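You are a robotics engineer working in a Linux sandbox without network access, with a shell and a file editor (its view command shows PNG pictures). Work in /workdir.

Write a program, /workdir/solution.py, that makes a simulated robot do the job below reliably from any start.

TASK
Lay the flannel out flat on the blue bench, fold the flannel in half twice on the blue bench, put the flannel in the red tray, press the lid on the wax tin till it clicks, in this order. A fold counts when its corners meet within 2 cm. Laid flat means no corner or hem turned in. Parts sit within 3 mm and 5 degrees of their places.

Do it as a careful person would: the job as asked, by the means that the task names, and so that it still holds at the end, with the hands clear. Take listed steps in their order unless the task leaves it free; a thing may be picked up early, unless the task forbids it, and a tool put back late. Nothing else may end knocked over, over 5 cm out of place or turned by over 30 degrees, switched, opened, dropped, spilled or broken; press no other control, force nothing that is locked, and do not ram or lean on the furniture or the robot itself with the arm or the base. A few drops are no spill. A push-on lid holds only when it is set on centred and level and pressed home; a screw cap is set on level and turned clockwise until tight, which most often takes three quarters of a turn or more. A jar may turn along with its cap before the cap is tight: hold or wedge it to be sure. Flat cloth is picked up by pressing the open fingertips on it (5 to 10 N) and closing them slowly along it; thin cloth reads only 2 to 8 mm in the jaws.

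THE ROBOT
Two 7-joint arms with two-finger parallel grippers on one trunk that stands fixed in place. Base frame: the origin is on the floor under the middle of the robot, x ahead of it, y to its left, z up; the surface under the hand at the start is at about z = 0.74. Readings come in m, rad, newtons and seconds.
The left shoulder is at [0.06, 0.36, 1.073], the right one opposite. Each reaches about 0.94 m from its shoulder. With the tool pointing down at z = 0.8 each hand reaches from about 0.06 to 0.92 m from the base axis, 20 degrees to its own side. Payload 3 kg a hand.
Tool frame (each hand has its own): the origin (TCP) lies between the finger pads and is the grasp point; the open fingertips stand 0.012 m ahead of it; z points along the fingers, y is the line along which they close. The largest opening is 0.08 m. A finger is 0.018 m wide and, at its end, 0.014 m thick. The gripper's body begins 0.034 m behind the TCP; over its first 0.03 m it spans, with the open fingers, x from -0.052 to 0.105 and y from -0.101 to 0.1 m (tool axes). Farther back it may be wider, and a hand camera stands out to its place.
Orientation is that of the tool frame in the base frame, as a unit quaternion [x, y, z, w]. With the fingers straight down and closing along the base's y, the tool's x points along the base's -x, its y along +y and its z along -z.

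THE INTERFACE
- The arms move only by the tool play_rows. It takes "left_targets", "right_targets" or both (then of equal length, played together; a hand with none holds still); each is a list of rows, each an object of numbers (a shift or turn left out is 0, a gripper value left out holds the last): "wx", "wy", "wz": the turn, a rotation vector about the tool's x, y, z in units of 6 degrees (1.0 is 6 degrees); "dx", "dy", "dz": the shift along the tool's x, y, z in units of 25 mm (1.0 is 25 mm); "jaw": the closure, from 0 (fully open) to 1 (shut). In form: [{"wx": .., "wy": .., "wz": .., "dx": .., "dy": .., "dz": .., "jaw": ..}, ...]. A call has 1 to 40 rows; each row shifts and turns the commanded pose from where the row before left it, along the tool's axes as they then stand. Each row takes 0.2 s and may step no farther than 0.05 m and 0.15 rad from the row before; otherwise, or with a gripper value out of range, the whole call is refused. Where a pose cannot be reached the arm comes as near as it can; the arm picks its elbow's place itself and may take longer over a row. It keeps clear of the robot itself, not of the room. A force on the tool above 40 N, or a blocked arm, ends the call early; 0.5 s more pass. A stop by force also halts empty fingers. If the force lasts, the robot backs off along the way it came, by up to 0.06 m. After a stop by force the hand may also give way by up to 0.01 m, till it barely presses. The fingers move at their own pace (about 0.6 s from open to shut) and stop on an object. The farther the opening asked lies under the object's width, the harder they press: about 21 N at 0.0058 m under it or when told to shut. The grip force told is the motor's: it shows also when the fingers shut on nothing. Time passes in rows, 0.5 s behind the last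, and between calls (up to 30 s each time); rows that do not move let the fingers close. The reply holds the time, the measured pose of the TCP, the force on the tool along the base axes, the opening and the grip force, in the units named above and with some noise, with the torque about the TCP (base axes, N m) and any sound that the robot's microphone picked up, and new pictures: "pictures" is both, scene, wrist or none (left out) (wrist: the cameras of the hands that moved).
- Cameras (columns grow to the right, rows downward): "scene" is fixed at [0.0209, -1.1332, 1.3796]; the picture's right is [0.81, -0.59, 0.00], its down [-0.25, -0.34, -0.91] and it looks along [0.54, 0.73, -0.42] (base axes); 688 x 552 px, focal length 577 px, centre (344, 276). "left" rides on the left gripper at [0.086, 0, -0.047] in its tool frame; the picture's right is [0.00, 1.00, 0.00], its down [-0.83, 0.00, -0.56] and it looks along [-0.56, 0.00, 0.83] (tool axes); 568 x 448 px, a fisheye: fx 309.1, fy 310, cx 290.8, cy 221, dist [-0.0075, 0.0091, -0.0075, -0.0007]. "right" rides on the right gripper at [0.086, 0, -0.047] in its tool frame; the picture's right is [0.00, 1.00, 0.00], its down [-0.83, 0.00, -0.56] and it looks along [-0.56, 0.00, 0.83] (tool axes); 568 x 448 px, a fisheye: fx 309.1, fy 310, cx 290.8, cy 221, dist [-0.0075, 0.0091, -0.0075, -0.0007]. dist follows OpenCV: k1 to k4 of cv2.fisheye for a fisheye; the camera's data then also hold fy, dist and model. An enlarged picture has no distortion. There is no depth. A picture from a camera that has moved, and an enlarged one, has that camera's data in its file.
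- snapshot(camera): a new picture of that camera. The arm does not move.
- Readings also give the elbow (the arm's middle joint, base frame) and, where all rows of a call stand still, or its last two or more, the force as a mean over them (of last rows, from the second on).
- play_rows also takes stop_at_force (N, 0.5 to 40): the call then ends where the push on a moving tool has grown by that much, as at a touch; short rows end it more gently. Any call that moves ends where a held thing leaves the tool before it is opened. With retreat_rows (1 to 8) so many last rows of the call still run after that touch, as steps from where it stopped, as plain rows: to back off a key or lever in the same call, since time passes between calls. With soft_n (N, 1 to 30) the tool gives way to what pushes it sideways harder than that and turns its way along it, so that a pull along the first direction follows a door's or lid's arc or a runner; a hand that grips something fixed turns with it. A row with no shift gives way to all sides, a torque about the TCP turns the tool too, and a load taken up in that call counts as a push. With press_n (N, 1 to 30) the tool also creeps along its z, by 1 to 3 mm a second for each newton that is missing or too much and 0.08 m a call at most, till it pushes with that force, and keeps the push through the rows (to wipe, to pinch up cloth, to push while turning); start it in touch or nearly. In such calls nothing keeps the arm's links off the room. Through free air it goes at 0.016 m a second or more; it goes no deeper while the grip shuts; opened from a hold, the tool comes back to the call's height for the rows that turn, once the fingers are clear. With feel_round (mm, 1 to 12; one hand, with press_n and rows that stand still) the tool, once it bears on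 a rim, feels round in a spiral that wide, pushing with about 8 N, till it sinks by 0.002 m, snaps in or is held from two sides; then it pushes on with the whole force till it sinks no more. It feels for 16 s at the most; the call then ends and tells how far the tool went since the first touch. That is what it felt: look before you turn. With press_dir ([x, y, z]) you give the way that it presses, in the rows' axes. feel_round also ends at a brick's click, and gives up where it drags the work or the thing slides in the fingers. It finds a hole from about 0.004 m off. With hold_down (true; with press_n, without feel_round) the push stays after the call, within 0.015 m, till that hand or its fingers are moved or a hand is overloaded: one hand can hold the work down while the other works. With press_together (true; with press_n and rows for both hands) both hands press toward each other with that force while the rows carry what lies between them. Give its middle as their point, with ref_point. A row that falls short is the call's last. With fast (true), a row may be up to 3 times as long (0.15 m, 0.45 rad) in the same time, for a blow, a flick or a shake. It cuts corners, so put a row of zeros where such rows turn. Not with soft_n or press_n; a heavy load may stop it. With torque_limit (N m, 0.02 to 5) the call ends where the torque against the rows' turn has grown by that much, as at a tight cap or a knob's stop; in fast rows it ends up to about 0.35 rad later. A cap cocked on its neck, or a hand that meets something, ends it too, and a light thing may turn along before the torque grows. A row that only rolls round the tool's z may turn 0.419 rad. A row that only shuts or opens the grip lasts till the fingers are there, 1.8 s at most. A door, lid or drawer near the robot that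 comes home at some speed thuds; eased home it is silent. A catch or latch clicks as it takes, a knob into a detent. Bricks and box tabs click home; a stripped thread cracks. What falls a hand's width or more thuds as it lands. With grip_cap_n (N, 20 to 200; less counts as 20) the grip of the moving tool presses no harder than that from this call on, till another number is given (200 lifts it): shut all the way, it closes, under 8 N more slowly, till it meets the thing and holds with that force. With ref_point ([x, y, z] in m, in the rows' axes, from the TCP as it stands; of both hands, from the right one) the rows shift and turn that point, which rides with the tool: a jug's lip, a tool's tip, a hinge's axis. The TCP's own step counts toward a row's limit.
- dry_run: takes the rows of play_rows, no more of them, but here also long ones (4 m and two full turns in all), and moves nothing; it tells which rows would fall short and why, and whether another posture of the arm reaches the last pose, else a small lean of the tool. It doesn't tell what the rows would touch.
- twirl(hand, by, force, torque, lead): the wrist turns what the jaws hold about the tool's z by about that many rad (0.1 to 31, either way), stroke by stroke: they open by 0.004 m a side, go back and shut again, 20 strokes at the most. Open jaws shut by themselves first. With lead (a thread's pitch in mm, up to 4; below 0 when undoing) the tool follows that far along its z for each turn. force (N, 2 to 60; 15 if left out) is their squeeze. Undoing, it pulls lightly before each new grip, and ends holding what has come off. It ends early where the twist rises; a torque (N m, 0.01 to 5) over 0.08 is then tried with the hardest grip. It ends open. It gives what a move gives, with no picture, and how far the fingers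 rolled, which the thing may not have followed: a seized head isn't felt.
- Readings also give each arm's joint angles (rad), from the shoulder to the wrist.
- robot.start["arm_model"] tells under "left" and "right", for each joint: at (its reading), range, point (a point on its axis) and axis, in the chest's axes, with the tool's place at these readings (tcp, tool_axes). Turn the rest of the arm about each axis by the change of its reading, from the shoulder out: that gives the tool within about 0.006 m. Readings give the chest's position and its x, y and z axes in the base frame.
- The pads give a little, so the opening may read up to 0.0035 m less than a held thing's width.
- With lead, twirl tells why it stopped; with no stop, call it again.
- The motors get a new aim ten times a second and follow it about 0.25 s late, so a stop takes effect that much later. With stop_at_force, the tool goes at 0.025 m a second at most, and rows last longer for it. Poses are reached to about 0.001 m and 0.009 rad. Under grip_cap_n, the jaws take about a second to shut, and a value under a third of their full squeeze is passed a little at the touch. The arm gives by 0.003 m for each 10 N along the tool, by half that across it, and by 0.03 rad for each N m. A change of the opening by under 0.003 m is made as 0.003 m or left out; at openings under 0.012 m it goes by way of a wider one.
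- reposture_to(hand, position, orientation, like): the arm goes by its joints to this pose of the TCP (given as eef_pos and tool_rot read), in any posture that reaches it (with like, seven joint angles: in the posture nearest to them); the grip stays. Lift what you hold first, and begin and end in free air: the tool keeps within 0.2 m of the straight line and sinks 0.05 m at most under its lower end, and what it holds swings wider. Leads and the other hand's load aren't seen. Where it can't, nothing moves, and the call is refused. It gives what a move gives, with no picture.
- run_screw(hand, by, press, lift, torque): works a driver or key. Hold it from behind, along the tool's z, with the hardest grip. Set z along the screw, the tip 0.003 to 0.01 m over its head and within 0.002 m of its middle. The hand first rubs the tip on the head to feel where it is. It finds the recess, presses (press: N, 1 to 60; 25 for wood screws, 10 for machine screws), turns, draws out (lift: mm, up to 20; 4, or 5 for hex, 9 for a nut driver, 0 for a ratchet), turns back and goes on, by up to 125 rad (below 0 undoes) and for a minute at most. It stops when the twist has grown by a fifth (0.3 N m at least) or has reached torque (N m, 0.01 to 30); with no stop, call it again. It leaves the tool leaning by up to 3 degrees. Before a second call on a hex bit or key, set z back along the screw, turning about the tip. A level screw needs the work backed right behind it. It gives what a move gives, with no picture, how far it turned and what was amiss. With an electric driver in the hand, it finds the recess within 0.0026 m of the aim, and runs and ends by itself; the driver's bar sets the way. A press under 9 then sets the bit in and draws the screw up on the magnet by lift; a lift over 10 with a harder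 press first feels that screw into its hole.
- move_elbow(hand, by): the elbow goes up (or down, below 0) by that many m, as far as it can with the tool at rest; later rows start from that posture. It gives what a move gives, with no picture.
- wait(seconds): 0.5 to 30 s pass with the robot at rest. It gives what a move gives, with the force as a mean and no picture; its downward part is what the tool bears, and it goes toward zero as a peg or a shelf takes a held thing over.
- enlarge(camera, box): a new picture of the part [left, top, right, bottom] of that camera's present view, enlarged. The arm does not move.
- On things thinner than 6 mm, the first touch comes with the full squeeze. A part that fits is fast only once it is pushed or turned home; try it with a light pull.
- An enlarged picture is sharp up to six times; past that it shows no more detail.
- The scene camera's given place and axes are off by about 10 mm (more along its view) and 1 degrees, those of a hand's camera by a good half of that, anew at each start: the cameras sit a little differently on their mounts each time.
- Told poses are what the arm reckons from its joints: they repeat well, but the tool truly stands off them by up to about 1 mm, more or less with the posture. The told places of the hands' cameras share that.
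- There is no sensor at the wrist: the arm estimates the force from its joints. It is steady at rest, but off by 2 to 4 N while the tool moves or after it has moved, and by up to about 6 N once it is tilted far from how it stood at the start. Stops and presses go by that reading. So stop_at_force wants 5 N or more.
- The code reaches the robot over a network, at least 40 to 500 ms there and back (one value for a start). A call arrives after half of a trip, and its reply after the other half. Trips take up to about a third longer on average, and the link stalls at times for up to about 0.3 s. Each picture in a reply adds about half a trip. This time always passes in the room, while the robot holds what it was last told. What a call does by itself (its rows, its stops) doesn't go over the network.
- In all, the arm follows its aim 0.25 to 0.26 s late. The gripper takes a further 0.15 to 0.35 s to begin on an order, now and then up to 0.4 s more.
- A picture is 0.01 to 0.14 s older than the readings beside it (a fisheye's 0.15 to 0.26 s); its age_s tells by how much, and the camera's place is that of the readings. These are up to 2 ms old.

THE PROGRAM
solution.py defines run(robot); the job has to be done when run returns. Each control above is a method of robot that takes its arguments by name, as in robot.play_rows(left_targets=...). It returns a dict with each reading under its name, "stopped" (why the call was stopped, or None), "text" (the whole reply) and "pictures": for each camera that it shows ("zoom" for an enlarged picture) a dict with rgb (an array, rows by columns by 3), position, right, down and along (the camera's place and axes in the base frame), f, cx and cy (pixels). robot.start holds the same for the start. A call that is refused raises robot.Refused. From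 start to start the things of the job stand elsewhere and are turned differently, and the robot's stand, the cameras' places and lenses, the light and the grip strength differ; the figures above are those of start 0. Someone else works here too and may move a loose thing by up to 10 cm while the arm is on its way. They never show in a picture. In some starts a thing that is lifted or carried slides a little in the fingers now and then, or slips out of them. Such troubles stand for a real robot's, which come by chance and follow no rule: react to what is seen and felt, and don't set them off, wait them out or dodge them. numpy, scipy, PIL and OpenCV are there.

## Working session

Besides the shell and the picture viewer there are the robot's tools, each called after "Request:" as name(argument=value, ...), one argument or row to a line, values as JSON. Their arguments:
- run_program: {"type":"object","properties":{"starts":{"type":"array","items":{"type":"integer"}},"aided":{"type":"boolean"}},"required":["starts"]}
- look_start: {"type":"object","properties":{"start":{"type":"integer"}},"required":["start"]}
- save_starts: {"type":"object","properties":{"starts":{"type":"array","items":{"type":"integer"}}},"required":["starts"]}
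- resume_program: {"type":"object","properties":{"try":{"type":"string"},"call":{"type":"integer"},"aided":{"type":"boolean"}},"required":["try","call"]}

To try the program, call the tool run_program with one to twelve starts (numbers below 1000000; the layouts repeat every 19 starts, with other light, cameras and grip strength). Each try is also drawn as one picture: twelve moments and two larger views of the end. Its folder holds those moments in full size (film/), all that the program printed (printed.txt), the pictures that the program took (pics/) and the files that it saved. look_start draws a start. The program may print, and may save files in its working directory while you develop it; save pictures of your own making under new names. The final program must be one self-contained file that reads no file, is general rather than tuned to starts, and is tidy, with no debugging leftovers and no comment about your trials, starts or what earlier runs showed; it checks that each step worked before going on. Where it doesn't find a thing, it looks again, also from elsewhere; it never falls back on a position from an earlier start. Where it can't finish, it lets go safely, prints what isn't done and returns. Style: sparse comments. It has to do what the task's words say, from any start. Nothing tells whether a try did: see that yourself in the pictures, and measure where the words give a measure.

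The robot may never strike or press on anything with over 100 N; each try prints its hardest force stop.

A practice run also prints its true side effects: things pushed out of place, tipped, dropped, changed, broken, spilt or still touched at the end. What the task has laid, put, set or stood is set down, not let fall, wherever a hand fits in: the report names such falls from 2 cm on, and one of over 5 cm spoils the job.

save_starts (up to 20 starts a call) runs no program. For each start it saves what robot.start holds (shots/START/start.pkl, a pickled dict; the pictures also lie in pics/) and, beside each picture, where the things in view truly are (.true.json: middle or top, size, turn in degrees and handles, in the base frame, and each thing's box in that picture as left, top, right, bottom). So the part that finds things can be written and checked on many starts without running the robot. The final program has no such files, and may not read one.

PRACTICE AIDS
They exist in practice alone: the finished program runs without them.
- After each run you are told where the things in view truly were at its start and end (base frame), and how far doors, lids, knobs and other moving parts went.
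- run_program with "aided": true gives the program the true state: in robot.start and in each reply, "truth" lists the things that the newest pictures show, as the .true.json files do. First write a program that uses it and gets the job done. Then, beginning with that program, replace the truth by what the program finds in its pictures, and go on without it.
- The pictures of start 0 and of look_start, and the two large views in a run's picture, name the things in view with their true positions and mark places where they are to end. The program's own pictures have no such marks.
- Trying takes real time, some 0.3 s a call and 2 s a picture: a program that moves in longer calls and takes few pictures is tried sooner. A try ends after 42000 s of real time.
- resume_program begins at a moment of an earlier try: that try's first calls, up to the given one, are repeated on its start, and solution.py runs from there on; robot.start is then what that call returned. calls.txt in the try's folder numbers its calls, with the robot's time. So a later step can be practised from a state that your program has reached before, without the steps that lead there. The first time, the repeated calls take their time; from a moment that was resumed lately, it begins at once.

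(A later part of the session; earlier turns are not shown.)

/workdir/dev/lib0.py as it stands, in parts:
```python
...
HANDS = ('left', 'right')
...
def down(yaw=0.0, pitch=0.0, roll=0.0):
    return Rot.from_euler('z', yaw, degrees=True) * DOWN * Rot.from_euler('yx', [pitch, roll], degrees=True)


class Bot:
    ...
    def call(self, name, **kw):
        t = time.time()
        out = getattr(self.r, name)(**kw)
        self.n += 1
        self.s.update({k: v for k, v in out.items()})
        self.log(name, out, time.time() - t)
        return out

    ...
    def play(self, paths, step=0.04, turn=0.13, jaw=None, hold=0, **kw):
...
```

View /workdir/tmp/m.png

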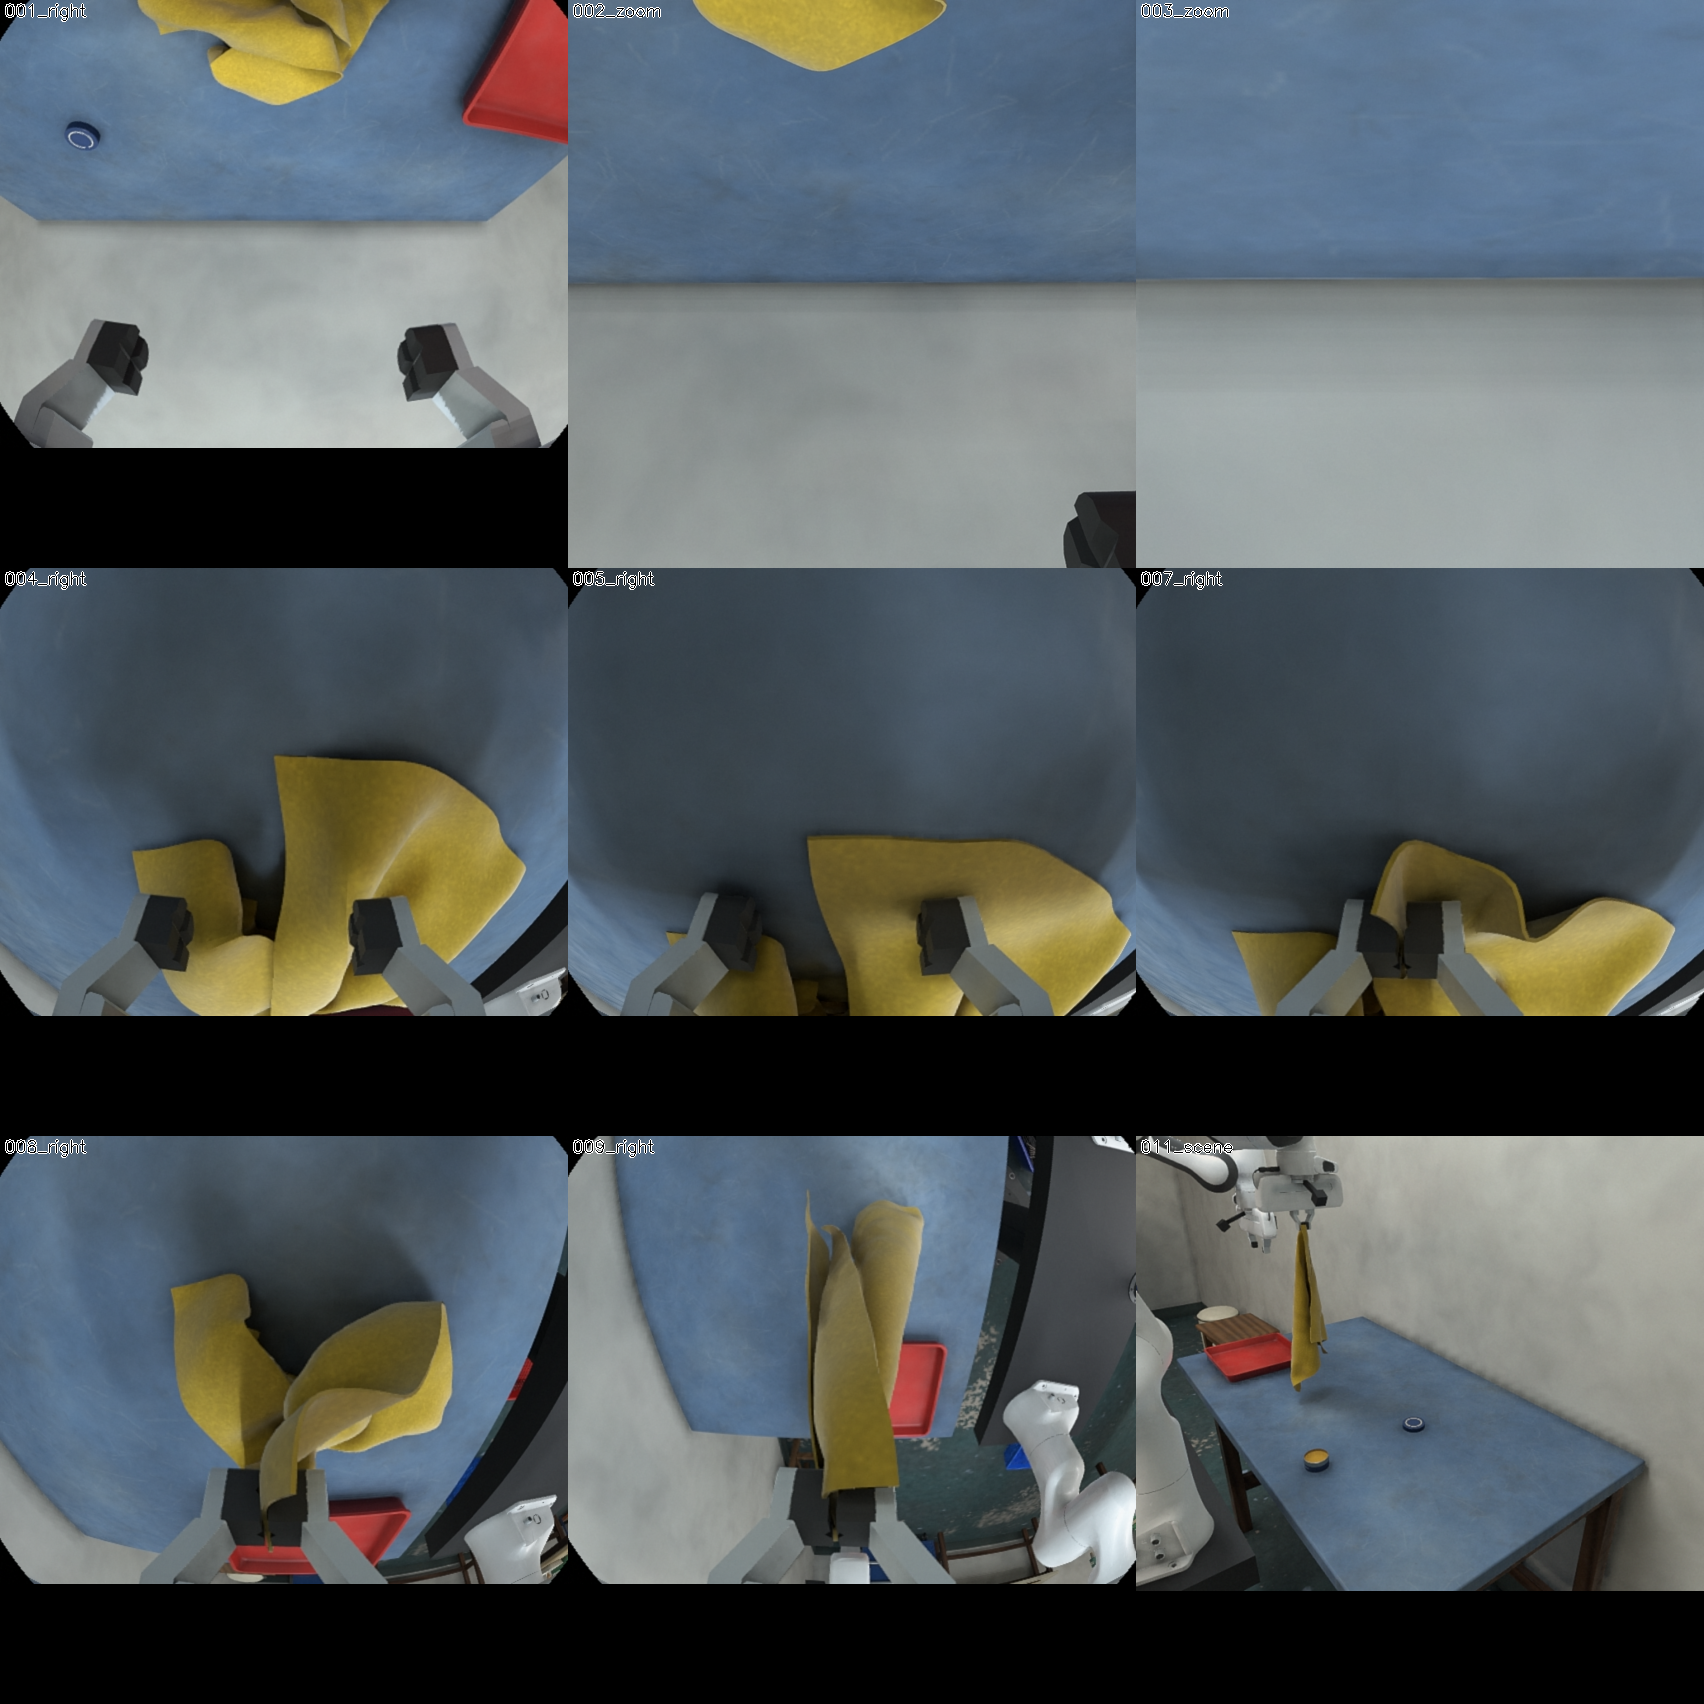

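```bash
cd /workdir/dev && cat > e2.py <<'E'
import pickle
def run(robot):
    b = Bot(robot)
    tr = {o['name']: o for o in robot.start['truth']}
    c = np.array(tr['flannel']['centre'])
    rec = [dict(robot.start)]
    def both(l, r):
        b.play({'left': [l], 'right': [r]}, step=0.05, turn=0.149, hold=1)
        for h in HANDS:
            rec.append(b.call('snapshot', camera=h))
    both(([c[0] - 0.08, c[1] + 0.2, 1.1], down(0, 12)), ([c[0] - 0.08, c[1] - 0.2, 1.1], down(0, 12)))
    both(([c[0], c[1] + 0.15, 1.05], down(-90, 0)), ([c[0], c[1] - 0.15, 1.05], down(90, 0)))
    for h in HANDS:
        rec.append(b.call('enlarge', camera=h, box=[160, 60, 420, 320]))
    pickle.dump(rec, open('rec.pkl', 'wb'))
E
cat lib0.py e2.py > ../solution.py
```

```text
(no output)
```

Request:
run_program(
  starts=[1,2,3,4,5,6,7,8],
  aided=true,
)

```text
start 1: the program ran to its end; ended at 6 s after 8 calls; force stops 0; side effects: none; picture: runs/003_start1/film.png
truly, at the start (base frame, m): flannel middle [0.579, -0.124, 0.76], its own corners [[0.592, -0.132, 0.741], [0.626, -0.227, 0.741], [0.56, -0.239, 0.741], [0.504, 0.028, 0.741]], 33% lying open; blue bench top [0.698, -0.2, 0.74], turned -90.0 degrees; red tray top [0.55, 0.23, 0.744], turned -90.0 degrees; wax tin middle [0.432, -0.412, 0.753], turned 103.0 degrees; wax tin lid middle [0.542, -0.353, 0.746], turned -97.0 degrees; red tray middle [0.55, 0.23, 0.755], turned -90.0 degrees
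truly, at the end (base frame, m): flannel middle [0.579, -0.124, 0.76], its own corners [[0.592, -0.132, 0.741], [0.626, -0.227, 0.741], [0.56, -0.239, 0.741], [0.504, 0.028, 0.741]], 33% lying open; blue bench top [0.698, -0.2, 0.74], turned -90.0 degrees; red tray top [0.55, 0.23, 0.744], turned -90.0 degrees; wax tin middle [0.432, -0.412, 0.753], turned 103.0 degrees; wax tin lid middle [0.542, -0.353, 0.746], turned -97.0 degrees; red tray middle [0.55, 0.23, 0.755], turned -90.0 degrees
[0.579, -0.124, 0.76], 'corners': [[0.45, -0.126, 0.751], [0.626, -0.227, 0.741], [0.658, -0.112, 0.751], [0.504, 0.028, 0.741]], 'top_z': 0.801, 'own_corners': [[0.592, -0.132, 0.741], [0.626, -0.227, 0.741], [0.56, -0.239, 0.741], [0.504, 0.028, 0.741]], 'lies_open': 0.33}
#4 play_rows t=5.0 real=5.8 stop=None l:[0.5798, 0.0266, 1.0497] F[-3.1, -2.2, -0.5] w0.08 g0.1 r:[0.5786, -0.2738, 1.0495] F[-0.4, -0.6, 1.0] w0.08 g0.1
     {'centre': [0.579, -0.124, 0.76], 'corners': [[0.45, -0.126, 0.751], [0.626, -0.227, 0.741], [0.658, -0.112, 0.751], [0.504, 0.028, 0.741]], 'top_z': 0.801, 'own_corners': [[0.592, -0.132, 0.741], [0.626, -0.227, 0.741], [0.56, -0.239, 0.741], [0.504, 0.028, 0.741]], 'lies_open': 0.33}
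#5 snapshot t=5.0 real=1.8 stop=None l:[0.5798, 0.0266, 1.0497] F[-3.1, -2.2, -0.5] w0.08 g0.1 r:[0.5786, -0.2738, 1.0495] F[-0.4, -0.6, 1.0] w0.08 g0.1
     {'centre': [0.579, -0.124, 0.76], 'corners': [[0.45, -0.126, 0.751], [0.626, -0.227, 0.741], [0.658, -0.112, 0.751], [0.504, 0.028, 0.741]], 'top_z': 0.801, 'own_corners': [[0.592, -0.132, 0.741], [0.626, -0.227, 0.741], [0.56, -0.239, 0.741], [0.504, 0.028, 0.741]], 'lies_open': 0.33}
#6 snapshot t=5.0 real=2.4 stop=None l:[0.5798, 0.0266, 1.0497] F[-3.1, -2.2, -0.5] w0.08 g0.1 r:[0.5786, -0.2738, 1.0495] F[-0.4, -0.6, 1.0] w0.08 g0.1
     {'centre': [0.579, -0.124, 0.76], 'corners': [[0.45, -0.126, 0.751], [0.626, -0.227, 0.741], [0.658, -0.112, 0.751], [0.504, 0.028, 0.741]], 'top_z': 0.801, 'own_corners': [[0.592, -0.132, 0.741], [0.626, -0.227, 0.741], [0.56, -0.239, 0.741], [0.504, 0.028, 0.741]], 'lies_open': 0.33}
#7 enlarge t=5.0 real=1.9 stop=None l:[0.5798, 0.0266, 1.0497] F[-3.1, -2.2, -0.5] w0.08 g0.1 r:[0.5786, -0.2738, 1.0495] F[-0.4, -0.6, 1.0] w0.08 g0.1
     {'centre': [0.579, -0.124, 0.76], 'corners': [[0.45, -0.126, 0.751], [0.626, -0.227, 0.741], [0.658, -0.112, 0.751], [0.504, 0.028, 0.741]], 'top_z': 0.801, 'own_corners': [[0.592, -0.132, 0.741], [0.626, -0.227, 0.741], [0.56, -0.239, 0.741], [0.504, 0.028, 0.741]], 'lies_open': 0.33}
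#8 enlarge t=5.0 real=1.8 stop=None l:[0.5798, 0.0266, 1.0497] F[-3.1, -2.2, -0.5] w0.08 g0.1 r:[0.5786, -0.2738, 1.0495] F[-0.4, -0.6, 1.0] w0.08 g0.1
     {'centre': [0.579, -0.124, 0.76], 'corners': [[0.45, -0.126, 0.751], [0.626, -0.227, 0.741], [0.658, -0.112, 0.751], [0.504, 0.028, 0.741]], 'top_z': 0.801, 'own_corners': [[0.592, -0.132, 0.741], [0.626, -0.227, 0.741], [0.56, -0.239, 0.741], [0.504, 0.028, 0.741]], 'lies_open': 0.33}

start 2: the program ran to its end; ended at 7 s after 8 calls; force stops 0; side effects: none; picture: runs/003_start2/film.png
truly, at the start (base frame, m): flannel middle [0.48, -0.119, 0.761], its own corners [[0.504, -0.107, 0.741], [0.604, -0.145, 0.741], [0.503, -0.225, 0.741], [0.367, -0.09, 0.741]], 30% lying open; blue bench top [0.648, -0.2, 0.74], turned -90.0 degrees; red tray top [0.5, 0.23, 0.744], turned -90.0 degrees; wax tin middle [0.388, -0.311, 0.753], turned 172.0 degrees; wax tin lid middle [0.512, -0.31, 0.746], turned -14.0 degrees; red tray middle [0.5, 0.23, 0.755], turned -90.0 degrees
truly, at the end (base frame, m): flannel middle [0.48, -0.119, 0.761], its own corners [[0.504, -0.107, 0.741], [0.604, -0.145, 0.741], [0.503, -0.225, 0.741], [0.367, -0.09, 0.741]], 30% lying open; blue bench top [0.648, -0.2, 0.74], turned -90.0 degrees; red tray top [0.5, 0.23, 0.744], turned -90.0 degrees; wax tin middle [0.388, -0.311, 0.753], turned 172.0 degrees; wax tin lid middle [0.512, -0.31, 0.746], turned -14.0 degrees; red tray middle [0.5, 0.23, 0.755], turned -90.0 degrees
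8 g0.1
     {'centre': [0.48, -0.119, 0.761], 'corners': [[0.334, -0.099, 0.741], [0.463, -0.233, 0.742], [0.604, -0.145, 0.741], [0.515, -0.043, 0.751]], 'top_z': 0.804, 'own_corners': [[0.504, -0.107, 0.741], [0.604, -0.145, 0.741], [0.503, -0.225, 0.741], [0.367, -0.09, 0.741]], 'lies_open': 0.3}
#4 play_rows t=5.5 real=6.5 stop=None l:[0.4801, 0.0311, 1.05] F[0.8, 0.7, 0.6] w0.08 g0.1 r:[0.4796, -0.2694, 1.049] F[-0.9, 0.9, 1.3] w0.08 g0.1
     {'centre': [0.48, -0.119, 0.761], 'corners': [[0.334, -0.099, 0.741], [0.463, -0.233, 0.742], [0.604, -0.145, 0.741], [0.515, -0.043, 0.751]], 'top_z': 0.804, 'own_corners': [[0.504, -0.107, 0.741], [0.604, -0.145, 0.741], [0.503, -0.225, 0.741], [0.367, -0.09, 0.741]], 'lies_open': 0.3}
#5 snapshot t=5.5 real=2.7 stop=None l:[0.4801, 0.0311, 1.05] F[0.8, 0.7, 0.6] w0.08 g0.1 r:[0.4796, -0.2694, 1.049] F[-0.9, 0.9, 1.3] w0.08 g0.1
     {'centre': [0.48, -0.119, 0.761], 'corners': [[0.334, -0.099, 0.741], [0.463, -0.233, 0.742], [0.604, -0.145, 0.741], [0.515, -0.043, 0.751]], 'top_z': 0.804, 'own_corners': [[0.504, -0.107, 0.741], [0.604, -0.145, 0.741], [0.503, -0.225, 0.741], [0.367, -0.09, 0.741]], 'lies_open': 0.3}
#6 snapshot t=5.5 real=2.6 stop=None l:[0.4801, 0.0311, 1.05] F[0.8, 0.7, 0.6] w0.08 g0.1 r:[0.4796, -0.2694, 1.049] F[-0.9, 0.9, 1.3] w0.08 g0.1
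     {'centre': [0.48, -0.119, 0.761], 'corners': [[0.334, -0.099, 0.741], [0.463, -0.233, 0.742], [0.604, -0.145, 0.741], [0.515, -0.043, 0.751]], 'top_z': 0.804, 'own_corners': [[0.504, -0.107, 0.741], [0.604, -0.145, 0.741], [0.503, -0.225, 0.741], [0.367, -0.09, 0.741]], 'lies_open': 0.3}
#7 enlarge t=5.5 real=2.6 stop=None l:[0.4801, 0.0311, 1.05] F[0.8, 0.7, 0.6] w0.08 g0.1 r:[0.4796, -0.2694, 1.049] F[-0.9, 0.9, 1.3] w0.08 g0.1
     {'centre': [0.48, -0.119, 0.761], 'corners': [[0.334, -0.099, 0.741], [0.463, -0.233, 0.742], [0.604, -0.145, 0.741], [0.515, -0.043, 0.751]], 'top_z': 0.804, 'own_corners': [[0.504, -0.107, 0.741], [0.604, -0.145, 0.741], [0.503, -0.225, 0.741], [0.367, -0.09, 0.741]], 'lies_open': 0.3}
#8 enlarge t=5.5 real=2.2 stop=None l:[0.4801, 0.0311, 1.05] F[0.8, 0.7, 0.6] w0.08 g0.1 r:[0.4796, -0.2694, 1.049] F[-0.9, 0.9, 1.3] w0.08 g0.1
     {'centre': [0.48, -0.119, 0.761], 'corners': [[0.334, -0.099, 0.741], [0.463, -0.233, 0.742], [0.604, -0.145, 0.741], [0.515, -0.043, 0.751]], 'top_z': 0.804, 'own_corners': [[0.504, -0.107, 0.741], [0.604, -0.145, 0.741], [0.503, -0.225, 0.741], [0.367, -0.09, 0.741]], 'lies_open': 0.3}

start 3: the program ran to its end; ended at 9 s after 8 calls; force stops 0; side effects: none; picture: runs/003_start3/film.png
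truly, at the start (base frame, m): flannel middle [0.6, -0.114, 0.759], its own corners [[0.605, -0.126, 0.743], [0.656, -0.209, 0.741], [0.565, -0.215, 0.741], [0.559, -0.031, 0.741]], 27% lying open; blue bench top [0.748, -0.25, 0.74], turned -90.0 degrees; red tray top [0.6, 0.18, 0.744], turned -90.0 degrees; wax tin middle [0.599, -0.466, 0.753], turned -139.0 degrees; wax tin lid middle [0.77, -0.459, 0.746], turned 63.0 degrees; red tray middle [0.6, 0.18, 0.755], turned -90.0 degrees
truly, at the end (base frame, m): flannel middle [0.6, -0.114, 0.759], its own corners [[0.605, -0.126, 0.743], [0.656, -0.209, 0.741], [0.565, -0.215, 0.741], [0.559, -0.031, 0.741]], 27% lying open; blue bench top [0.748, -0.25, 0.74], turned -90.0 degrees; red tray top [0.6, 0.18, 0.744], turned -90.0 degrees; wax tin middle [0.599, -0.466, 0.753], turned -139.0 degrees; wax tin lid middle [0.77, -0.459, 0.746], turned 63.0 degrees; red tray middle [0.6, 0.18, 0.755], turned -90.0 degrees
.114, 0.759], 'corners': [[0.496, -0.071, 0.741], [0.561, -0.223, 0.753], [0.656, -0.209, 0.741], [0.615, -0.028, 0.758]], 'top_z': 0.798, 'own_corners': [[0.605, -0.126, 0.743], [0.656, -0.209, 0.741], [0.565, -0.215, 0.741], [0.559, -0.031, 0.741]], 'lies_open': 0.27}
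#4 play_rows t=6.9 real=7.0 stop=None l:[0.6003, 0.0352, 1.0496] F[0.4, -1.1, 0.4] w0.08 g0.1 r:[0.5995, -0.2642, 1.0502] F[-0.9, 1.5, -0.5] w0.08 g0.0
     {'centre': [0.6, -0.114, 0.759], 'corners': [[0.496, -0.071, 0.741], [0.561, -0.223, 0.753], [0.656, -0.209, 0.741], [0.615, -0.028, 0.758]], 'top_z': 0.798, 'own_corners': [[0.605, -0.126, 0.743], [0.656, -0.209, 0.741], [0.565, -0.215, 0.741], [0.559, -0.031, 0.741]], 'lies_open': 0.27}
#5 snapshot t=6.9 real=3.0 stop=None l:[0.6003, 0.0352, 1.0496] F[0.4, -1.1, 0.4] w0.08 g0.1 r:[0.5995, -0.2642, 1.0502] F[-0.9, 1.5, -0.5] w0.08 g0.0
     {'centre': [0.6, -0.114, 0.759], 'corners': [[0.496, -0.071, 0.741], [0.561, -0.223, 0.753], [0.656, -0.209, 0.741], [0.615, -0.028, 0.758]], 'top_z': 0.798, 'own_corners': [[0.605, -0.126, 0.743], [0.656, -0.209, 0.741], [0.565, -0.215, 0.741], [0.559, -0.031, 0.741]], 'lies_open': 0.27}
#6 snapshot t=6.9 real=3.0 stop=None l:[0.6003, 0.0352, 1.0496] F[0.4, -1.1, 0.4] w0.08 g0.1 r:[0.5995, -0.2642, 1.0502] F[-0.9, 1.5, -0.5] w0.08 g0.0
     {'centre': [0.6, -0.114, 0.759], 'corners': [[0.496, -0.071, 0.741], [0.561, -0.223, 0.753], [0.656, -0.209, 0.741], [0.615, -0.028, 0.758]], 'top_z': 0.798, 'own_corners': [[0.605, -0.126, 0.743], [0.656, -0.209, 0.741], [0.565, -0.215, 0.741], [0.559, -0.031, 0.741]], 'lies_open': 0.27}
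#7 enlarge t=6.9 real=3.1 stop=None l:[0.6003, 0.0352, 1.0496] F[0.4, -1.1, 0.4] w0.08 g0.1 r:[0.5995, -0.2642, 1.0502] F[-0.9, 1.5, -0.5] w0.08 g0.0
     {'centre': [0.6, -0.114, 0.759], 'corners': [[0.496, -0.071, 0.741], [0.561, -0.223, 0.753], [0.656, -0.209, 0.741], [0.615, -0.028, 0.758]], 'top_z': 0.798, 'own_corners': [[0.605, -0.126, 0.743], [0.656, -0.209, 0.741], [0.565, -0.215, 0.741], [0.559, -0.031, 0.741]], 'lies_open': 0.27}
#8 enlarge t=6.9 real=2.3 stop=None l:[0.6003, 0.0352, 1.0496] F[0.4, -1.1, 0.4] w0.08 g0.1 r:[0.5995, -0.2642, 1.0502] F[-0.9, 1.5, -0.5] w0.08 g0.0
     {'centre': [0.6, -0.114, 0.759], 'corners': [[0.496, -0.071, 0.741], [0.561, -0.223, 0.753], [0.656, -0.209, 0.741], [0.615, -0.028, 0.758]], 'top_z': 0.798, 'own_corners': [[0.605, -0.126, 0.743], [0.656, -0.209, 0.741], [0.565, -0.215, 0.741], [0.559, -0.031, 0.741]], 'lies_open': 0.27}

start 4: the program ran to its end; ended at 7 s after 8 calls; force stops 0; side effects: none; picture: runs/003_start4/film.png
truly, at the start (base frame, m): flannel middle [0.476, -0.074, 0.761], its own corners [[0.494, -0.081, 0.741], [0.528, -0.174, 0.741], [0.436, -0.155, 0.741], [0.43, 0.077, 0.741]], 29% lying open; blue bench top [0.598, -0.2, 0.74], turned -90.0 degrees; red tray top [0.45, 0.23, 0.744], turned -90.0 degrees; wax tin middle [0.423, -0.297, 0.753], turned 60.0 degrees; wax tin lid middle [0.408, -0.439, 0.746], turned 87.0 degrees; red tray middle [0.45, 0.23, 0.755], turned -90.0 degrees
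truly, at the end (base frame, m): flannel middle [0.476, -0.074, 0.761], its own corners [[0.494, -0.081, 0.741], [0.528, -0.174, 0.741], [0.436, -0.155, 0.741], [0.43, 0.077, 0.741]], 29% lying open; blue bench top [0.598, -0.2, 0.74], turned -90.0 degrees; red tray top [0.45, 0.23, 0.744], turned -90.0 degrees; wax tin middle [0.423, -0.297, 0.753], turned 60.0 degrees; wax tin lid middle [0.408, -0.439, 0.746], turned 87.0 degrees; red tray middle [0.45, 0.23, 0.755], turned -90.0 degrees
074, 0.761], 'corners': [[0.361, -0.032, 0.754], [0.527, -0.182, 0.756], [0.554, -0.107, 0.744], [0.43, 0.077, 0.741]], 'top_z': 0.803, 'own_corners': [[0.494, -0.081, 0.741], [0.528, -0.174, 0.741], [0.436, -0.155, 0.741], [0.43, 0.077, 0.741]], 'lies_open': 0.29}
#4 play_rows t=5.8 real=6.9 stop=None l:[0.4759, 0.0756, 1.0505] F[-1.1, -0.5, 1.5] w0.0801 g0.0 r:[0.4765, -0.224, 1.0497] F[0.3, 0.8, -1.2] w0.0801 g0.0
     {'centre': [0.476, -0.074, 0.761], 'corners': [[0.361, -0.032, 0.754], [0.527, -0.182, 0.756], [0.554, -0.107, 0.744], [0.43, 0.077, 0.741]], 'top_z': 0.803, 'own_corners': [[0.494, -0.081, 0.741], [0.528, -0.174, 0.741], [0.436, -0.155, 0.741], [0.43, 0.077, 0.741]], 'lies_open': 0.29}
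#5 snapshot t=5.8 real=2.7 stop=None l:[0.4759, 0.0756, 1.0505] F[-1.1, -0.5, 1.5] w0.0801 g0.0 r:[0.4765, -0.224, 1.0497] F[0.3, 0.8, -1.2] w0.0801 g0.0
     {'centre': [0.476, -0.074, 0.761], 'corners': [[0.361, -0.032, 0.754], [0.527, -0.182, 0.756], [0.554, -0.107, 0.744], [0.43, 0.077, 0.741]], 'top_z': 0.803, 'own_corners': [[0.494, -0.081, 0.741], [0.528, -0.174, 0.741], [0.436, -0.155, 0.741], [0.43, 0.077, 0.741]], 'lies_open': 0.29}
#6 snapshot t=5.8 real=2.5 stop=None l:[0.4759, 0.0756, 1.0505] F[-1.1, -0.5, 1.5] w0.0801 g0.0 r:[0.4765, -0.224, 1.0497] F[0.3, 0.8, -1.2] w0.0801 g0.0
     {'centre': [0.476, -0.074, 0.761], 'corners': [[0.361, -0.032, 0.754], [0.527, -0.182, 0.756], [0.554, -0.107, 0.744], [0.43, 0.077, 0.741]], 'top_z': 0.803, 'own_corners': [[0.494, -0.081, 0.741], [0.528, -0.174, 0.741], [0.436, -0.155, 0.741], [0.43, 0.077, 0.741]], 'lies_open': 0.29}
#7 enlarge t=5.8 real=2.4 stop=None l:[0.4759, 0.0756, 1.0505] F[-1.1, -0.5, 1.5] w0.0801 g0.0 r:[0.4765, -0.224, 1.0497] F[0.3, 0.8, -1.2] w0.0801 g0.0
     {'centre': [0.476, -0.074, 0.761], 'corners': [[0.361, -0.032, 0.754], [0.527, -0.182, 0.756], [0.554, -0.107, 0.744], [0.43, 0.077, 0.741]], 'top_z': 0.803, 'own_corners': [[0.494, -0.081, 0.741], [0.528, -0.174, 0.741], [0.436, -0.155, 0.741], [0.43, 0.077, 0.741]], 'lies_open': 0.29}
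#8 enlarge t=5.8 real=2.2 stop=None l:[0.4759, 0.0756, 1.0505] F[-1.1, -0.5, 1.5] w0.0801 g0.0 r:[0.4765, -0.224, 1.0497] F[0.3, 0.8, -1.2] w0.0801 g0.0
     {'centre': [0.476, -0.074, 0.761], 'corners': [[0.361, -0.032, 0.754], [0.527, -0.182, 0.756], [0.554, -0.107, 0.744], [0.43, 0.077, 0.741]], 'top_z': 0.803, 'own_corners': [[0.494, -0.081, 0.741], [0.528, -0.174, 0.741], [0.436, -0.155, 0.741], [0.43, 0.077, 0.741]], 'lies_open': 0.29}

start 5: the program ran to its end; ended at 6 s after 8 calls; force stops 0; side effects: none; picture: runs/003_start5/film.png
truly, at the start (base frame, m): flannel middle [0.495, -0.135, 0.761], its own corners [[0.512, -0.131, 0.741], [0.562, -0.225, 0.741], [0.474, -0.222, 0.741], [0.453, -0.002, 0.741]], 30% lying open; blue bench top [0.648, -0.2, 0.74], turned -90.0 degrees; red tray top [0.5, 0.23, 0.744], turned -90.0 degrees; wax tin middle [0.737, -0.397, 0.753], turned -123.0 degrees; wax tin lid middle [0.394, -0.346, 0.746], turned -158.0 degrees; red tray middle [0.5, 0.23, 0.755], turned -90.0 degrees
truly, at the end (base frame, m): flannel middle [0.495, -0.135, 0.761], its own corners [[0.512, -0.131, 0.741], [0.562, -0.225, 0.741], [0.474, -0.222, 0.741], [0.453, -0.002, 0.741]], 30% lying open; blue bench top [0.648, -0.2, 0.74], turned -90.0 degrees; red tray top [0.5, 0.23, 0.744], turned -90.0 degrees; wax tin middle [0.737, -0.397, 0.753], turned -123.0 degrees; wax tin lid middle [0.394, -0.346, 0.746], turned -158.0 degrees; red tray middle [0.5, 0.23, 0.755], turned -90.0 degrees
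, 'corners': [[0.376, -0.124, 0.741], [0.45, -0.241, 0.747], [0.573, -0.15, 0.748], [0.453, -0.002, 0.741]], 'top_z': 0.802, 'own_corners': [[0.512, -0.131, 0.741], [0.562, -0.225, 0.741], [0.474, -0.222, 0.741], [0.453, -0.002, 0.741]], 'lies_open': 0.3}
#4 play_rows t=5.3 real=6.0 stop=None l:[0.4961, 0.0152, 1.0497] F[-2.8, 0.3, 0.0] w0.0799 g0.1 r:[0.4953, -0.2852, 1.0495] F[-2.2, 0.2, -0.6] w0.0799 g0.0
     {'centre': [0.495, -0.135, 0.761], 'corners': [[0.376, -0.124, 0.741], [0.45, -0.241, 0.747], [0.573, -0.15, 0.748], [0.453, -0.002, 0.741]], 'top_z': 0.802, 'own_corners': [[0.512, -0.131, 0.741], [0.562, -0.225, 0.741], [0.474, -0.222, 0.741], [0.453, -0.002, 0.741]], 'lies_open': 0.3}
#5 snapshot t=5.3 real=2.4 stop=None l:[0.4961, 0.0152, 1.0497] F[-2.8, 0.3, 0.0] w0.0799 g0.1 r:[0.4953, -0.2852, 1.0495] F[-2.2, 0.2, -0.6] w0.0799 g0.0
     {'centre': [0.495, -0.135, 0.761], 'corners': [[0.376, -0.124, 0.741], [0.45, -0.241, 0.747], [0.573, -0.15, 0.748], [0.453, -0.002, 0.741]], 'top_z': 0.802, 'own_corners': [[0.512, -0.131, 0.741], [0.562, -0.225, 0.741], [0.474, -0.222, 0.741], [0.453, -0.002, 0.741]], 'lies_open': 0.3}
#6 snapshot t=5.3 real=2.4 stop=None l:[0.4961, 0.0152, 1.0497] F[-2.8, 0.3, 0.0] w0.0799 g0.1 r:[0.4953, -0.2852, 1.0495] F[-2.2, 0.2, -0.6] w0.0799 g0.0
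     {'centre': [0.495, -0.135, 0.761], 'corners': [[0.376, -0.124, 0.741], [0.45, -0.241, 0.747], [0.573, -0.15, 0.748], [0.453, -0.002, 0.741]], 'top_z': 0.802, 'own_corners': [[0.512, -0.131, 0.741], [0.562, -0.225, 0.741], [0.474, -0.222, 0.741], [0.453, -0.002, 0.741]], 'lies_open': 0.3}
#7 enlarge t=5.3 real=2.5 stop=None l:[0.4961, 0.0152, 1.0497] F[-2.8, 0.3, 0.0] w0.0799 g0.1 r:[0.4953, -0.2852, 1.0495] F[-2.2, 0.2, -0.6] w0.0799 g0.0
     {'centre': [0.495, -0.135, 0.761], 'corners': [[0.376, -0.124, 0.741], [0.45, -0.241, 0.747], [0.573, -0.15, 0.748], [0.453, -0.002, 0.741]], 'top_z': 0.802, 'own_corners': [[0.512, -0.131, 0.741], [0.562, -0.225, 0.741], [0.474, -0.222, 0.741], [0.453, -0.002, 0.741]], 'lies_open': 0.3}
#8 enlarge t=5.3 real=1.9 stop=None l:[0.4961, 0.0152, 1.0497] F[-2.8, 0.3, 0.0] w0.0799 g0.1 r:[0.4953, -0.2852, 1.0495] F[-2.2, 0.2, -0.6] w0.0799 g0.0
     {'centre': [0.495, -0.135, 0.761], 'corners': [[0.376, -0.124, 0.741], [0.45, -0.241, 0.747], [0.573, -0.15, 0.748], [0.453, -0.002, 0.741]], 'top_z': 0.802, 'own_corners': [[0.512, -0.131, 0.741], [0.562, -0.225, 0.741], [0.474, -0.222, 0.741], [0.453, -0.002, 0.741]], 'lies_open': 0.3}

start 6: the program ran to its end; ended at 9 s after 8 calls; force stops 0; side effects: none; picture: runs/003_start6/film.png
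truly, at the start (base frame, m): flannel middle [0.628, -0.106, 0.76], its own corners [[0.645, -0.104, 0.741], [0.734, -0.163, 0.741], [0.63, -0.21, 0.741], [0.507, -0.005, 0.741]], 31% lying open; blue bench top [0.698, -0.2, 0.74], turned -90.0 degrees; red tray top [0.55, 0.23, 0.744], turned -90.0 degrees; wax tin middle [0.466, -0.47, 0.753], turned -142.0 degrees; wax tin lid middle [0.48, -0.277, 0.746], turned -146.0 degrees; red tray middle [0.55, 0.23, 0.755], turned -90.0 degrees
truly, at the end (base frame, m): flannel middle [0.628, -0.106, 0.76], its own corners [[0.645, -0.104, 0.741], [0.734, -0.163, 0.741], [0.63, -0.21, 0.741], [0.507, -0.005, 0.741]], 31% lying open; blue bench top [0.698, -0.2, 0.74], turned -90.0 degrees; red tray top [0.55, 0.23, 0.744], turned -90.0 degrees; wax tin middle [0.466, -0.47, 0.753], turned -142.0 degrees; wax tin lid middle [0.48, -0.277, 0.746], turned -146.0 degrees; red tray middle [0.55, 0.23, 0.755], turned -90.0 degrees
628, -0.106, 0.76], 'corners': [[0.501, -0.133, 0.747], [0.734, -0.163, 0.741], [0.7, -0.066, 0.747], [0.507, -0.005, 0.741]], 'top_z': 0.8, 'own_corners': [[0.645, -0.104, 0.741], [0.734, -0.163, 0.741], [0.63, -0.21, 0.741], [0.507, -0.005, 0.741]], 'lies_open': 0.31}
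#4 play_rows t=6.5 real=5.5 stop=None l:[0.6287, 0.0438, 1.0499] F[-1.2, -0.6, 0.4] w0.0801 g0.1 r:[0.6282, -0.2567, 1.0506] F[-0.4, 1.9, -0.1] w0.0801 g0.1
     {'centre': [0.628, -0.106, 0.76], 'corners': [[0.501, -0.133, 0.747], [0.734, -0.163, 0.741], [0.7, -0.066, 0.747], [0.507, -0.005, 0.741]], 'top_z': 0.8, 'own_corners': [[0.645, -0.104, 0.741], [0.734, -0.163, 0.741], [0.63, -0.21, 0.741], [0.507, -0.005, 0.741]], 'lies_open': 0.31}
#5 snapshot t=6.5 real=2.4 stop=None l:[0.6287, 0.0438, 1.0499] F[-1.2, -0.6, 0.4] w0.0801 g0.1 r:[0.6282, -0.2567, 1.0506] F[-0.4, 1.9, -0.1] w0.0801 g0.1
     {'centre': [0.628, -0.106, 0.76], 'corners': [[0.501, -0.133, 0.747], [0.734, -0.163, 0.741], [0.7, -0.066, 0.747], [0.507, -0.005, 0.741]], 'top_z': 0.8, 'own_corners': [[0.645, -0.104, 0.741], [0.734, -0.163, 0.741], [0.63, -0.21, 0.741], [0.507, -0.005, 0.741]], 'lies_open': 0.31}
#6 snapshot t=6.5 real=2.7 stop=None l:[0.6287, 0.0438, 1.0499] F[-1.2, -0.6, 0.4] w0.0801 g0.1 r:[0.6282, -0.2567, 1.0506] F[-0.4, 1.9, -0.1] w0.0801 g0.1
     {'centre': [0.628, -0.106, 0.76], 'corners': [[0.501, -0.133, 0.747], [0.734, -0.163, 0.741], [0.7, -0.066, 0.747], [0.507, -0.005, 0.741]], 'top_z': 0.8, 'own_corners': [[0.645, -0.104, 0.741], [0.734, -0.163, 0.741], [0.63, -0.21, 0.741], [0.507, -0.005, 0.741]], 'lies_open': 0.31}
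#7 enlarge t=6.5 real=2.1 stop=None l:[0.6287, 0.0438, 1.0499] F[-1.2, -0.6, 0.4] w0.0801 g0.1 r:[0.6282, -0.2567, 1.0506] F[-0.4, 1.9, -0.1] w0.0801 g0.1
     {'centre': [0.628, -0.106, 0.76], 'corners': [[0.501, -0.133, 0.747], [0.734, -0.163, 0.741], [0.7, -0.066, 0.747], [0.507, -0.005, 0.741]], 'top_z': 0.8, 'own_corners': [[0.645, -0.104, 0.741], [0.734, -0.163, 0.741], [0.63, -0.21, 0.741], [0.507, -0.005, 0.741]], 'lies_open': 0.31}
#8 enlarge t=6.5 real=2.2 stop=None l:[0.6287, 0.0438, 1.0499] F[-1.2, -0.6, 0.4] w0.0801 g0.1 r:[0.6282, -0.2567, 1.0506] F[-0.4, 1.9, -0.1] w0.0801 g0.1
     {'centre': [0.628, -0.106, 0.76], 'corners': [[0.501, -0.133, 0.747], [0.734, -0.163, 0.741], [0.7, -0.066, 0.747], [0.507, -0.005, 0.741]], 'top_z': 0.8, 'own_corners': [[0.645, -0.104, 0.741], [0.734, -0.163, 0.741], [0.63, -0.21, 0.741], [0.507, -0.005, 0.741]], 'lies_open': 0.31}

start 7: the program ran to its end; ended at 6 s after 8 calls; force stops 0; side effects: none; picture: runs/003_start7/film.png
truly, at the start (base frame, m): flannel middle [0.502, -0.189, 0.758], its own corners [[0.524, -0.193, 0.741], [0.604, -0.251, 0.743], [0.512, -0.291, 0.741], [0.416, -0.132, 0.741]], 27% lying open; blue bench top [0.648, -0.2, 0.74], turned -90.0 degrees; red tray top [0.5, 0.23, 0.744], turned -90.0 degrees; wax tin middle [0.474, -0.463, 0.753], turned -138.0 degrees; wax tin lid middle [0.661, -0.418, 0.746], turned -74.0 degrees; red tray middle [0.5, 0.23, 0.755], turned -90.0 degrees
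truly, at the end (base frame, m): flannel middle [0.502, -0.189, 0.758], its own corners [[0.524, -0.193, 0.741], [0.604, -0.251, 0.743], [0.512, -0.291, 0.741], [0.416, -0.132, 0.741]], 27% lying open; blue bench top [0.648, -0.2, 0.74], turned -90.0 degrees; red tray top [0.5, 0.23, 0.744], turned -90.0 degrees; wax tin middle [0.474, -0.463, 0.753], turned -138.0 degrees; wax tin lid middle [0.661, -0.418, 0.746], turned -74.0 degrees; red tray middle [0.5, 0.23, 0.755], turned -90.0 degrees
502, -0.189, 0.758], 'corners': [[0.415, -0.116, 0.741], [0.405, -0.24, 0.759], [0.604, -0.251, 0.743], [0.56, -0.144, 0.746]], 'top_z': 0.794, 'own_corners': [[0.524, -0.193, 0.741], [0.604, -0.251, 0.743], [0.512, -0.291, 0.741], [0.416, -0.132, 0.741]], 'lies_open': 0.27}
#4 play_rows t=5.0 real=5.3 stop=None l:[0.5023, -0.0398, 1.05] F[0.4, 0.0, 0.7] w0.08 g0.1 r:[0.5022, -0.3385, 1.0494] F[-0.6, -0.8, -0.3] w0.08 g0.1
     {'centre': [0.502, -0.189, 0.758], 'corners': [[0.415, -0.116, 0.741], [0.405, -0.24, 0.759], [0.604, -0.251, 0.743], [0.56, -0.144, 0.746]], 'top_z': 0.794, 'own_corners': [[0.524, -0.193, 0.741], [0.604, -0.251, 0.743], [0.512, -0.291, 0.741], [0.416, -0.132, 0.741]], 'lies_open': 0.27}
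#5 snapshot t=5.0 real=1.7 stop=None l:[0.5023, -0.0398, 1.05] F[0.4, 0.0, 0.7] w0.08 g0.1 r:[0.5022, -0.3385, 1.0494] F[-0.6, -0.8, -0.3] w0.08 g0.1
     {'centre': [0.502, -0.189, 0.758], 'corners': [[0.415, -0.116, 0.741], [0.405, -0.24, 0.759], [0.604, -0.251, 0.743], [0.56, -0.144, 0.746]], 'top_z': 0.794, 'own_corners': [[0.524, -0.193, 0.741], [0.604, -0.251, 0.743], [0.512, -0.291, 0.741], [0.416, -0.132, 0.741]], 'lies_open': 0.27}
#6 snapshot t=5.0 real=1.8 stop=None l:[0.5023, -0.0398, 1.05] F[0.4, 0.0, 0.7] w0.08 g0.1 r:[0.5022, -0.3385, 1.0494] F[-0.6, -0.8, -0.3] w0.08 g0.1
     {'centre': [0.502, -0.189, 0.758], 'corners': [[0.415, -0.116, 0.741], [0.405, -0.24, 0.759], [0.604, -0.251, 0.743], [0.56, -0.144, 0.746]], 'top_z': 0.794, 'own_corners': [[0.524, -0.193, 0.741], [0.604, -0.251, 0.743], [0.512, -0.291, 0.741], [0.416, -0.132, 0.741]], 'lies_open': 0.27}
#7 enlarge t=5.0 real=1.6 stop=None l:[0.5023, -0.0398, 1.05] F[0.4, 0.0, 0.7] w0.08 g0.1 r:[0.5022, -0.3385, 1.0494] F[-0.6, -0.8, -0.3] w0.08 g0.1
     {'centre': [0.502, -0.189, 0.758], 'corners': [[0.415, -0.116, 0.741], [0.405, -0.24, 0.759], [0.604, -0.251, 0.743], [0.56, -0.144, 0.746]], 'top_z': 0.794, 'own_corners': [[0.524, -0.193, 0.741], [0.604, -0.251, 0.743], [0.512, -0.291, 0.741], [0.416, -0.132, 0.741]], 'lies_open': 0.27}
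#8 enlarge t=5.0 real=1.3 stop=None l:[0.5023, -0.0398, 1.05] F[0.4, 0.0, 0.7] w0.08 g0.1 r:[0.5022, -0.3385, 1.0494] F[-0.6, -0.8, -0.3] w0.08 g0.1
     {'centre': [0.502, -0.189, 0.758], 'corners': [[0.415, -0.116, 0.741], [0.405, -0.24, 0.759], [0.604, -0.251, 0.743], [0.56, -0.144, 0.746]], 'top_z': 0.794, 'own_corners': [[0.524, -0.193, 0.741], [0.604, -0.251, 0.743], [0.512, -0.291, 0.741], [0.416, -0.132, 0.741]], 'lies_open': 0.27}

start 8: the program ran to its end; ended at 5 s after 8 calls; force stops 0; side effects: none; picture: runs/003_start8/film.png
truly, at the start (base frame, m): flannel middle [0.601, -0.099, 0.759], its own corners [[0.611, -0.103, 0.741], [0.675, -0.198, 0.741], [0.549, -0.193, 0.741], [0.548, -0.012, 0.742]], 30% lying open; blue bench top [0.698, -0.2, 0.74], turned -90.0 degrees; red tray top [0.55, 0.23, 0.744], turned -90.0 degrees; wax tin middle [0.444, -0.372, 0.753], turned 120.0 degrees; wax tin lid middle [0.584, -0.392, 0.746], turned 40.0 degrees; red tray middle [0.55, 0.23, 0.755], turned -90.0 degrees
truly, at the end (base frame, m): flannel middle [0.601, -0.099, 0.759], its own corners [[0.611, -0.103, 0.741], [0.675, -0.198, 0.741], [0.549, -0.193, 0.741], [0.548, -0.012, 0.742]], 30% lying open; blue bench top [0.698, -0.2, 0.74], turned -90.0 degrees; red tray top [0.55, 0.23, 0.744], turned -90.0 degrees; wax tin middle [0.444, -0.372, 0.753], turned 120.0 degrees; wax tin lid middle [0.584, -0.392, 0.746], turned 40.0 degrees; red tray middle [0.55, 0.23, 0.755], turned -90.0 degrees
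59], 'corners': [[0.492, -0.024, 0.756], [0.557, -0.208, 0.751], [0.675, -0.198, 0.741], [0.619, -0.017, 0.752]], 'top_z': 0.803, 'own_corners': [[0.611, -0.103, 0.741], [0.675, -0.198, 0.741], [0.549, -0.193, 0.741], [0.548, -0.012, 0.742]], 'lies_open': 0.3}
#4 play_rows t=4.5 real=6.0 stop=None l:[0.6011, 0.0511, 1.05] F[0.8, -0.1, 0.0] w0.0801 g0.0 r:[0.6017, -0.2497, 1.0496] F[0.4, -1.3, 0.4] w0.0801 g0.0
     {'centre': [0.601, -0.099, 0.759], 'corners': [[0.492, -0.024, 0.756], [0.557, -0.208, 0.751], [0.675, -0.198, 0.741], [0.619, -0.017, 0.752]], 'top_z': 0.803, 'own_corners': [[0.611, -0.103, 0.741], [0.675, -0.198, 0.741], [0.549, -0.193, 0.741], [0.548, -0.012, 0.742]], 'lies_open': 0.3}
#5 snapshot t=4.5 real=1.5 stop=None l:[0.6011, 0.0511, 1.05] F[0.8, -0.1, 0.0] w0.0801 g0.0 r:[0.6017, -0.2497, 1.0496] F[0.4, -1.3, 0.4] w0.0801 g0.0
     {'centre': [0.601, -0.099, 0.759], 'corners': [[0.492, -0.024, 0.756], [0.557, -0.208, 0.751], [0.675, -0.198, 0.741], [0.619, -0.017, 0.752]], 'top_z': 0.803, 'own_corners': [[0.611, -0.103, 0.741], [0.675, -0.198, 0.741], [0.549, -0.193, 0.741], [0.548, -0.012, 0.742]], 'lies_open': 0.3}
#6 snapshot t=4.5 real=1.9 stop=None l:[0.6011, 0.0511, 1.05] F[0.8, -0.1, 0.0] w0.0801 g0.0 r:[0.6017, -0.2497, 1.0496] F[0.4, -1.3, 0.4] w0.0801 g0.0
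     {'centre': [0.601, -0.099, 0.759], 'corners': [[0.492, -0.024, 0.756], [0.557, -0.208, 0.751], [0.675, -0.198, 0.741], [0.619, -0.017, 0.752]], 'top_z': 0.803, 'own_corners': [[0.611, -0.103, 0.741], [0.675, -0.198, 0.741], [0.549, -0.193, 0.741], [0.548, -0.012, 0.742]], 'lies_open': 0.3}
#7 enlarge t=4.5 real=1.5 stop=None l:[0.6011, 0.0511, 1.05] F[0.8, -0.1, 0.0] w0.0801 g0.0 r:[0.6017, -0.2497, 1.0496] F[0.4, -1.3, 0.4] w0.0801 g0.0
     {'centre': [0.601, -0.099, 0.759], 'corners': [[0.492, -0.024, 0.756], [0.557, -0.208, 0.751], [0.675, -0.198, 0.741], [0.619, -0.017, 0.752]], 'top_z': 0.803, 'own_corners': [[0.611, -0.103, 0.741], [0.675, -0.198, 0.741], [0.549, -0.193, 0.741], [0.548, -0.012, 0.742]], 'lies_open': 0.3}
#8 enlarge t=4.5 real=1.5 stop=None l:[0.6011, 0.0511, 1.05] F[0.8, -0.1, 0.0] w0.0801 g0.0 r:[0.6017, -0.2497, 1.0496] F[0.4, -1.3, 0.4] w0.0801 g0.0
     {'centre': [0.601, -0.099, 0.759], 'corners': [[0.492, -0.024, 0.756], [0.557, -0.208, 0.751], [0.675, -0.198, 0.741], [0.619, -0.017, 0.752]], 'top_z': 0.803, 'own_corners': [[0.611, -0.103, 0.741], [0.675, -0.198, 0.741], [0.549, -0.193, 0.741], [0.548, -0.012, 0.742]], 'lies_open': 0.3}
```

```bash
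cd /workdir; ls -lt --time-style=full-iso runs; grep -h '^#' runs/*_start3/printed.txt | cut -c1-200
```

```text
total 36
drwxr-xr-x 4 agent agent 4096 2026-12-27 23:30:47.230238476 +0000 003_start6
drwxr-xr-x 4 agent agent 4096 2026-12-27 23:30:43.422238315 +0000 003_start7
drwxr-xr-x 4 agent agent 4096 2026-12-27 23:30:29.166237714 +0000 003_start3
drwxr-xr-x 4 agent agent 4096 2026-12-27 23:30:24.202237505 +0000 003_start2
drwxr-xr-x 4 agent agent 4096 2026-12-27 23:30:23.658237482 +0000 003_start5
drwxr-xr-x 4 agent agent 4096 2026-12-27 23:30:23.198237462 +0000 003_start4
drwxr-xr-x 4 agent agent 4096 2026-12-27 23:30:19.626237312 +0000 003_start8
drwxr-xr-x 4 agent agent 4096 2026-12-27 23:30:19.010237286 +0000 003_start1
drwxr-xr-x 4 agent agent 4096 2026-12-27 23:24:19.842222136 +0000 002_start0
#1 play_rows t=2.9 real=5.0 stop=None l:[0.5198, 0.0868, 1.0999] F[-0.2, -1.1, -1.5] w0.08 g0.0 r:[0.5203, -0.3141, 1.1002] F[-0.6, 0.9, -0.6] w0.08 g0.2
#2 snapshot t=2.9 real=2.0 stop=None l:[0.5198, 0.0868, 1.0999] F[-0.2, -1.1, -1.5] w0.08 g0.0 r:[0.5203, -0.3141, 1.1002] F[-0.6, 0.9, -0.6] w0.08 g0.2
#3 snapshot t=2.9 real=2.2 stop=None l:[0.5198, 0.0868, 1.0999] F[-0.2, -1.1, -1.5] w0.08 g0.0 r:[0.5203, -0.3141, 1.1002] F[-0.6, 0.9, -0.6] w0.08 g0.2
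#4 play_rows t=6.9 real=7.0 stop=None l:[0.6003, 0.0352, 1.0496] F[0.4, -1.1, 0.4] w0.08 g0.1 r:[0.5995, -0.2642, 1.0502] F[-0.9, 1.5, -0.5] w0.08 g0.0
#5 snapshot t=6.9 real=3.0 stop=None l:[0.6003, 0.0352, 1.0496] F[0.4, -1.1, 0.4] w0.08 g0.1 r:[0.5995, -0.2642, 1.0502] F[-0.9, 1.5, -0.5] w0.08 g0.0
#6 snapshot t=6.9 real=3.0 stop=None l:[0.6003, 0.0352, 1.0496] F[0.4, -1.1, 0.4] w0.08 g0.1 r:[0.5995, -0.2642, 1.0502] F[-0.9, 1.5, -0.5] w0.08 g0.0
#7 enlarge t=6.9 real=3.1 stop=None l:[0.6003, 0.0352, 1.0496] F[0.4, -1.1, 0.4] w0.08 g0.1 r:[0.5995, -0.2642, 1.0502] F[-0.9, 1.5, -0.5] w0.08 g0.0
#8 enlarge t=6.9 real=2.3 stop=None l:[0.6003, 0.0352, 1.0496] F[0.4, -1.1, 0.4] w0.08 g0.1 r:[0.5995, -0.2642, 1.0502] F[-0.9, 1.5, -0.5] w0.08 g0.0
```

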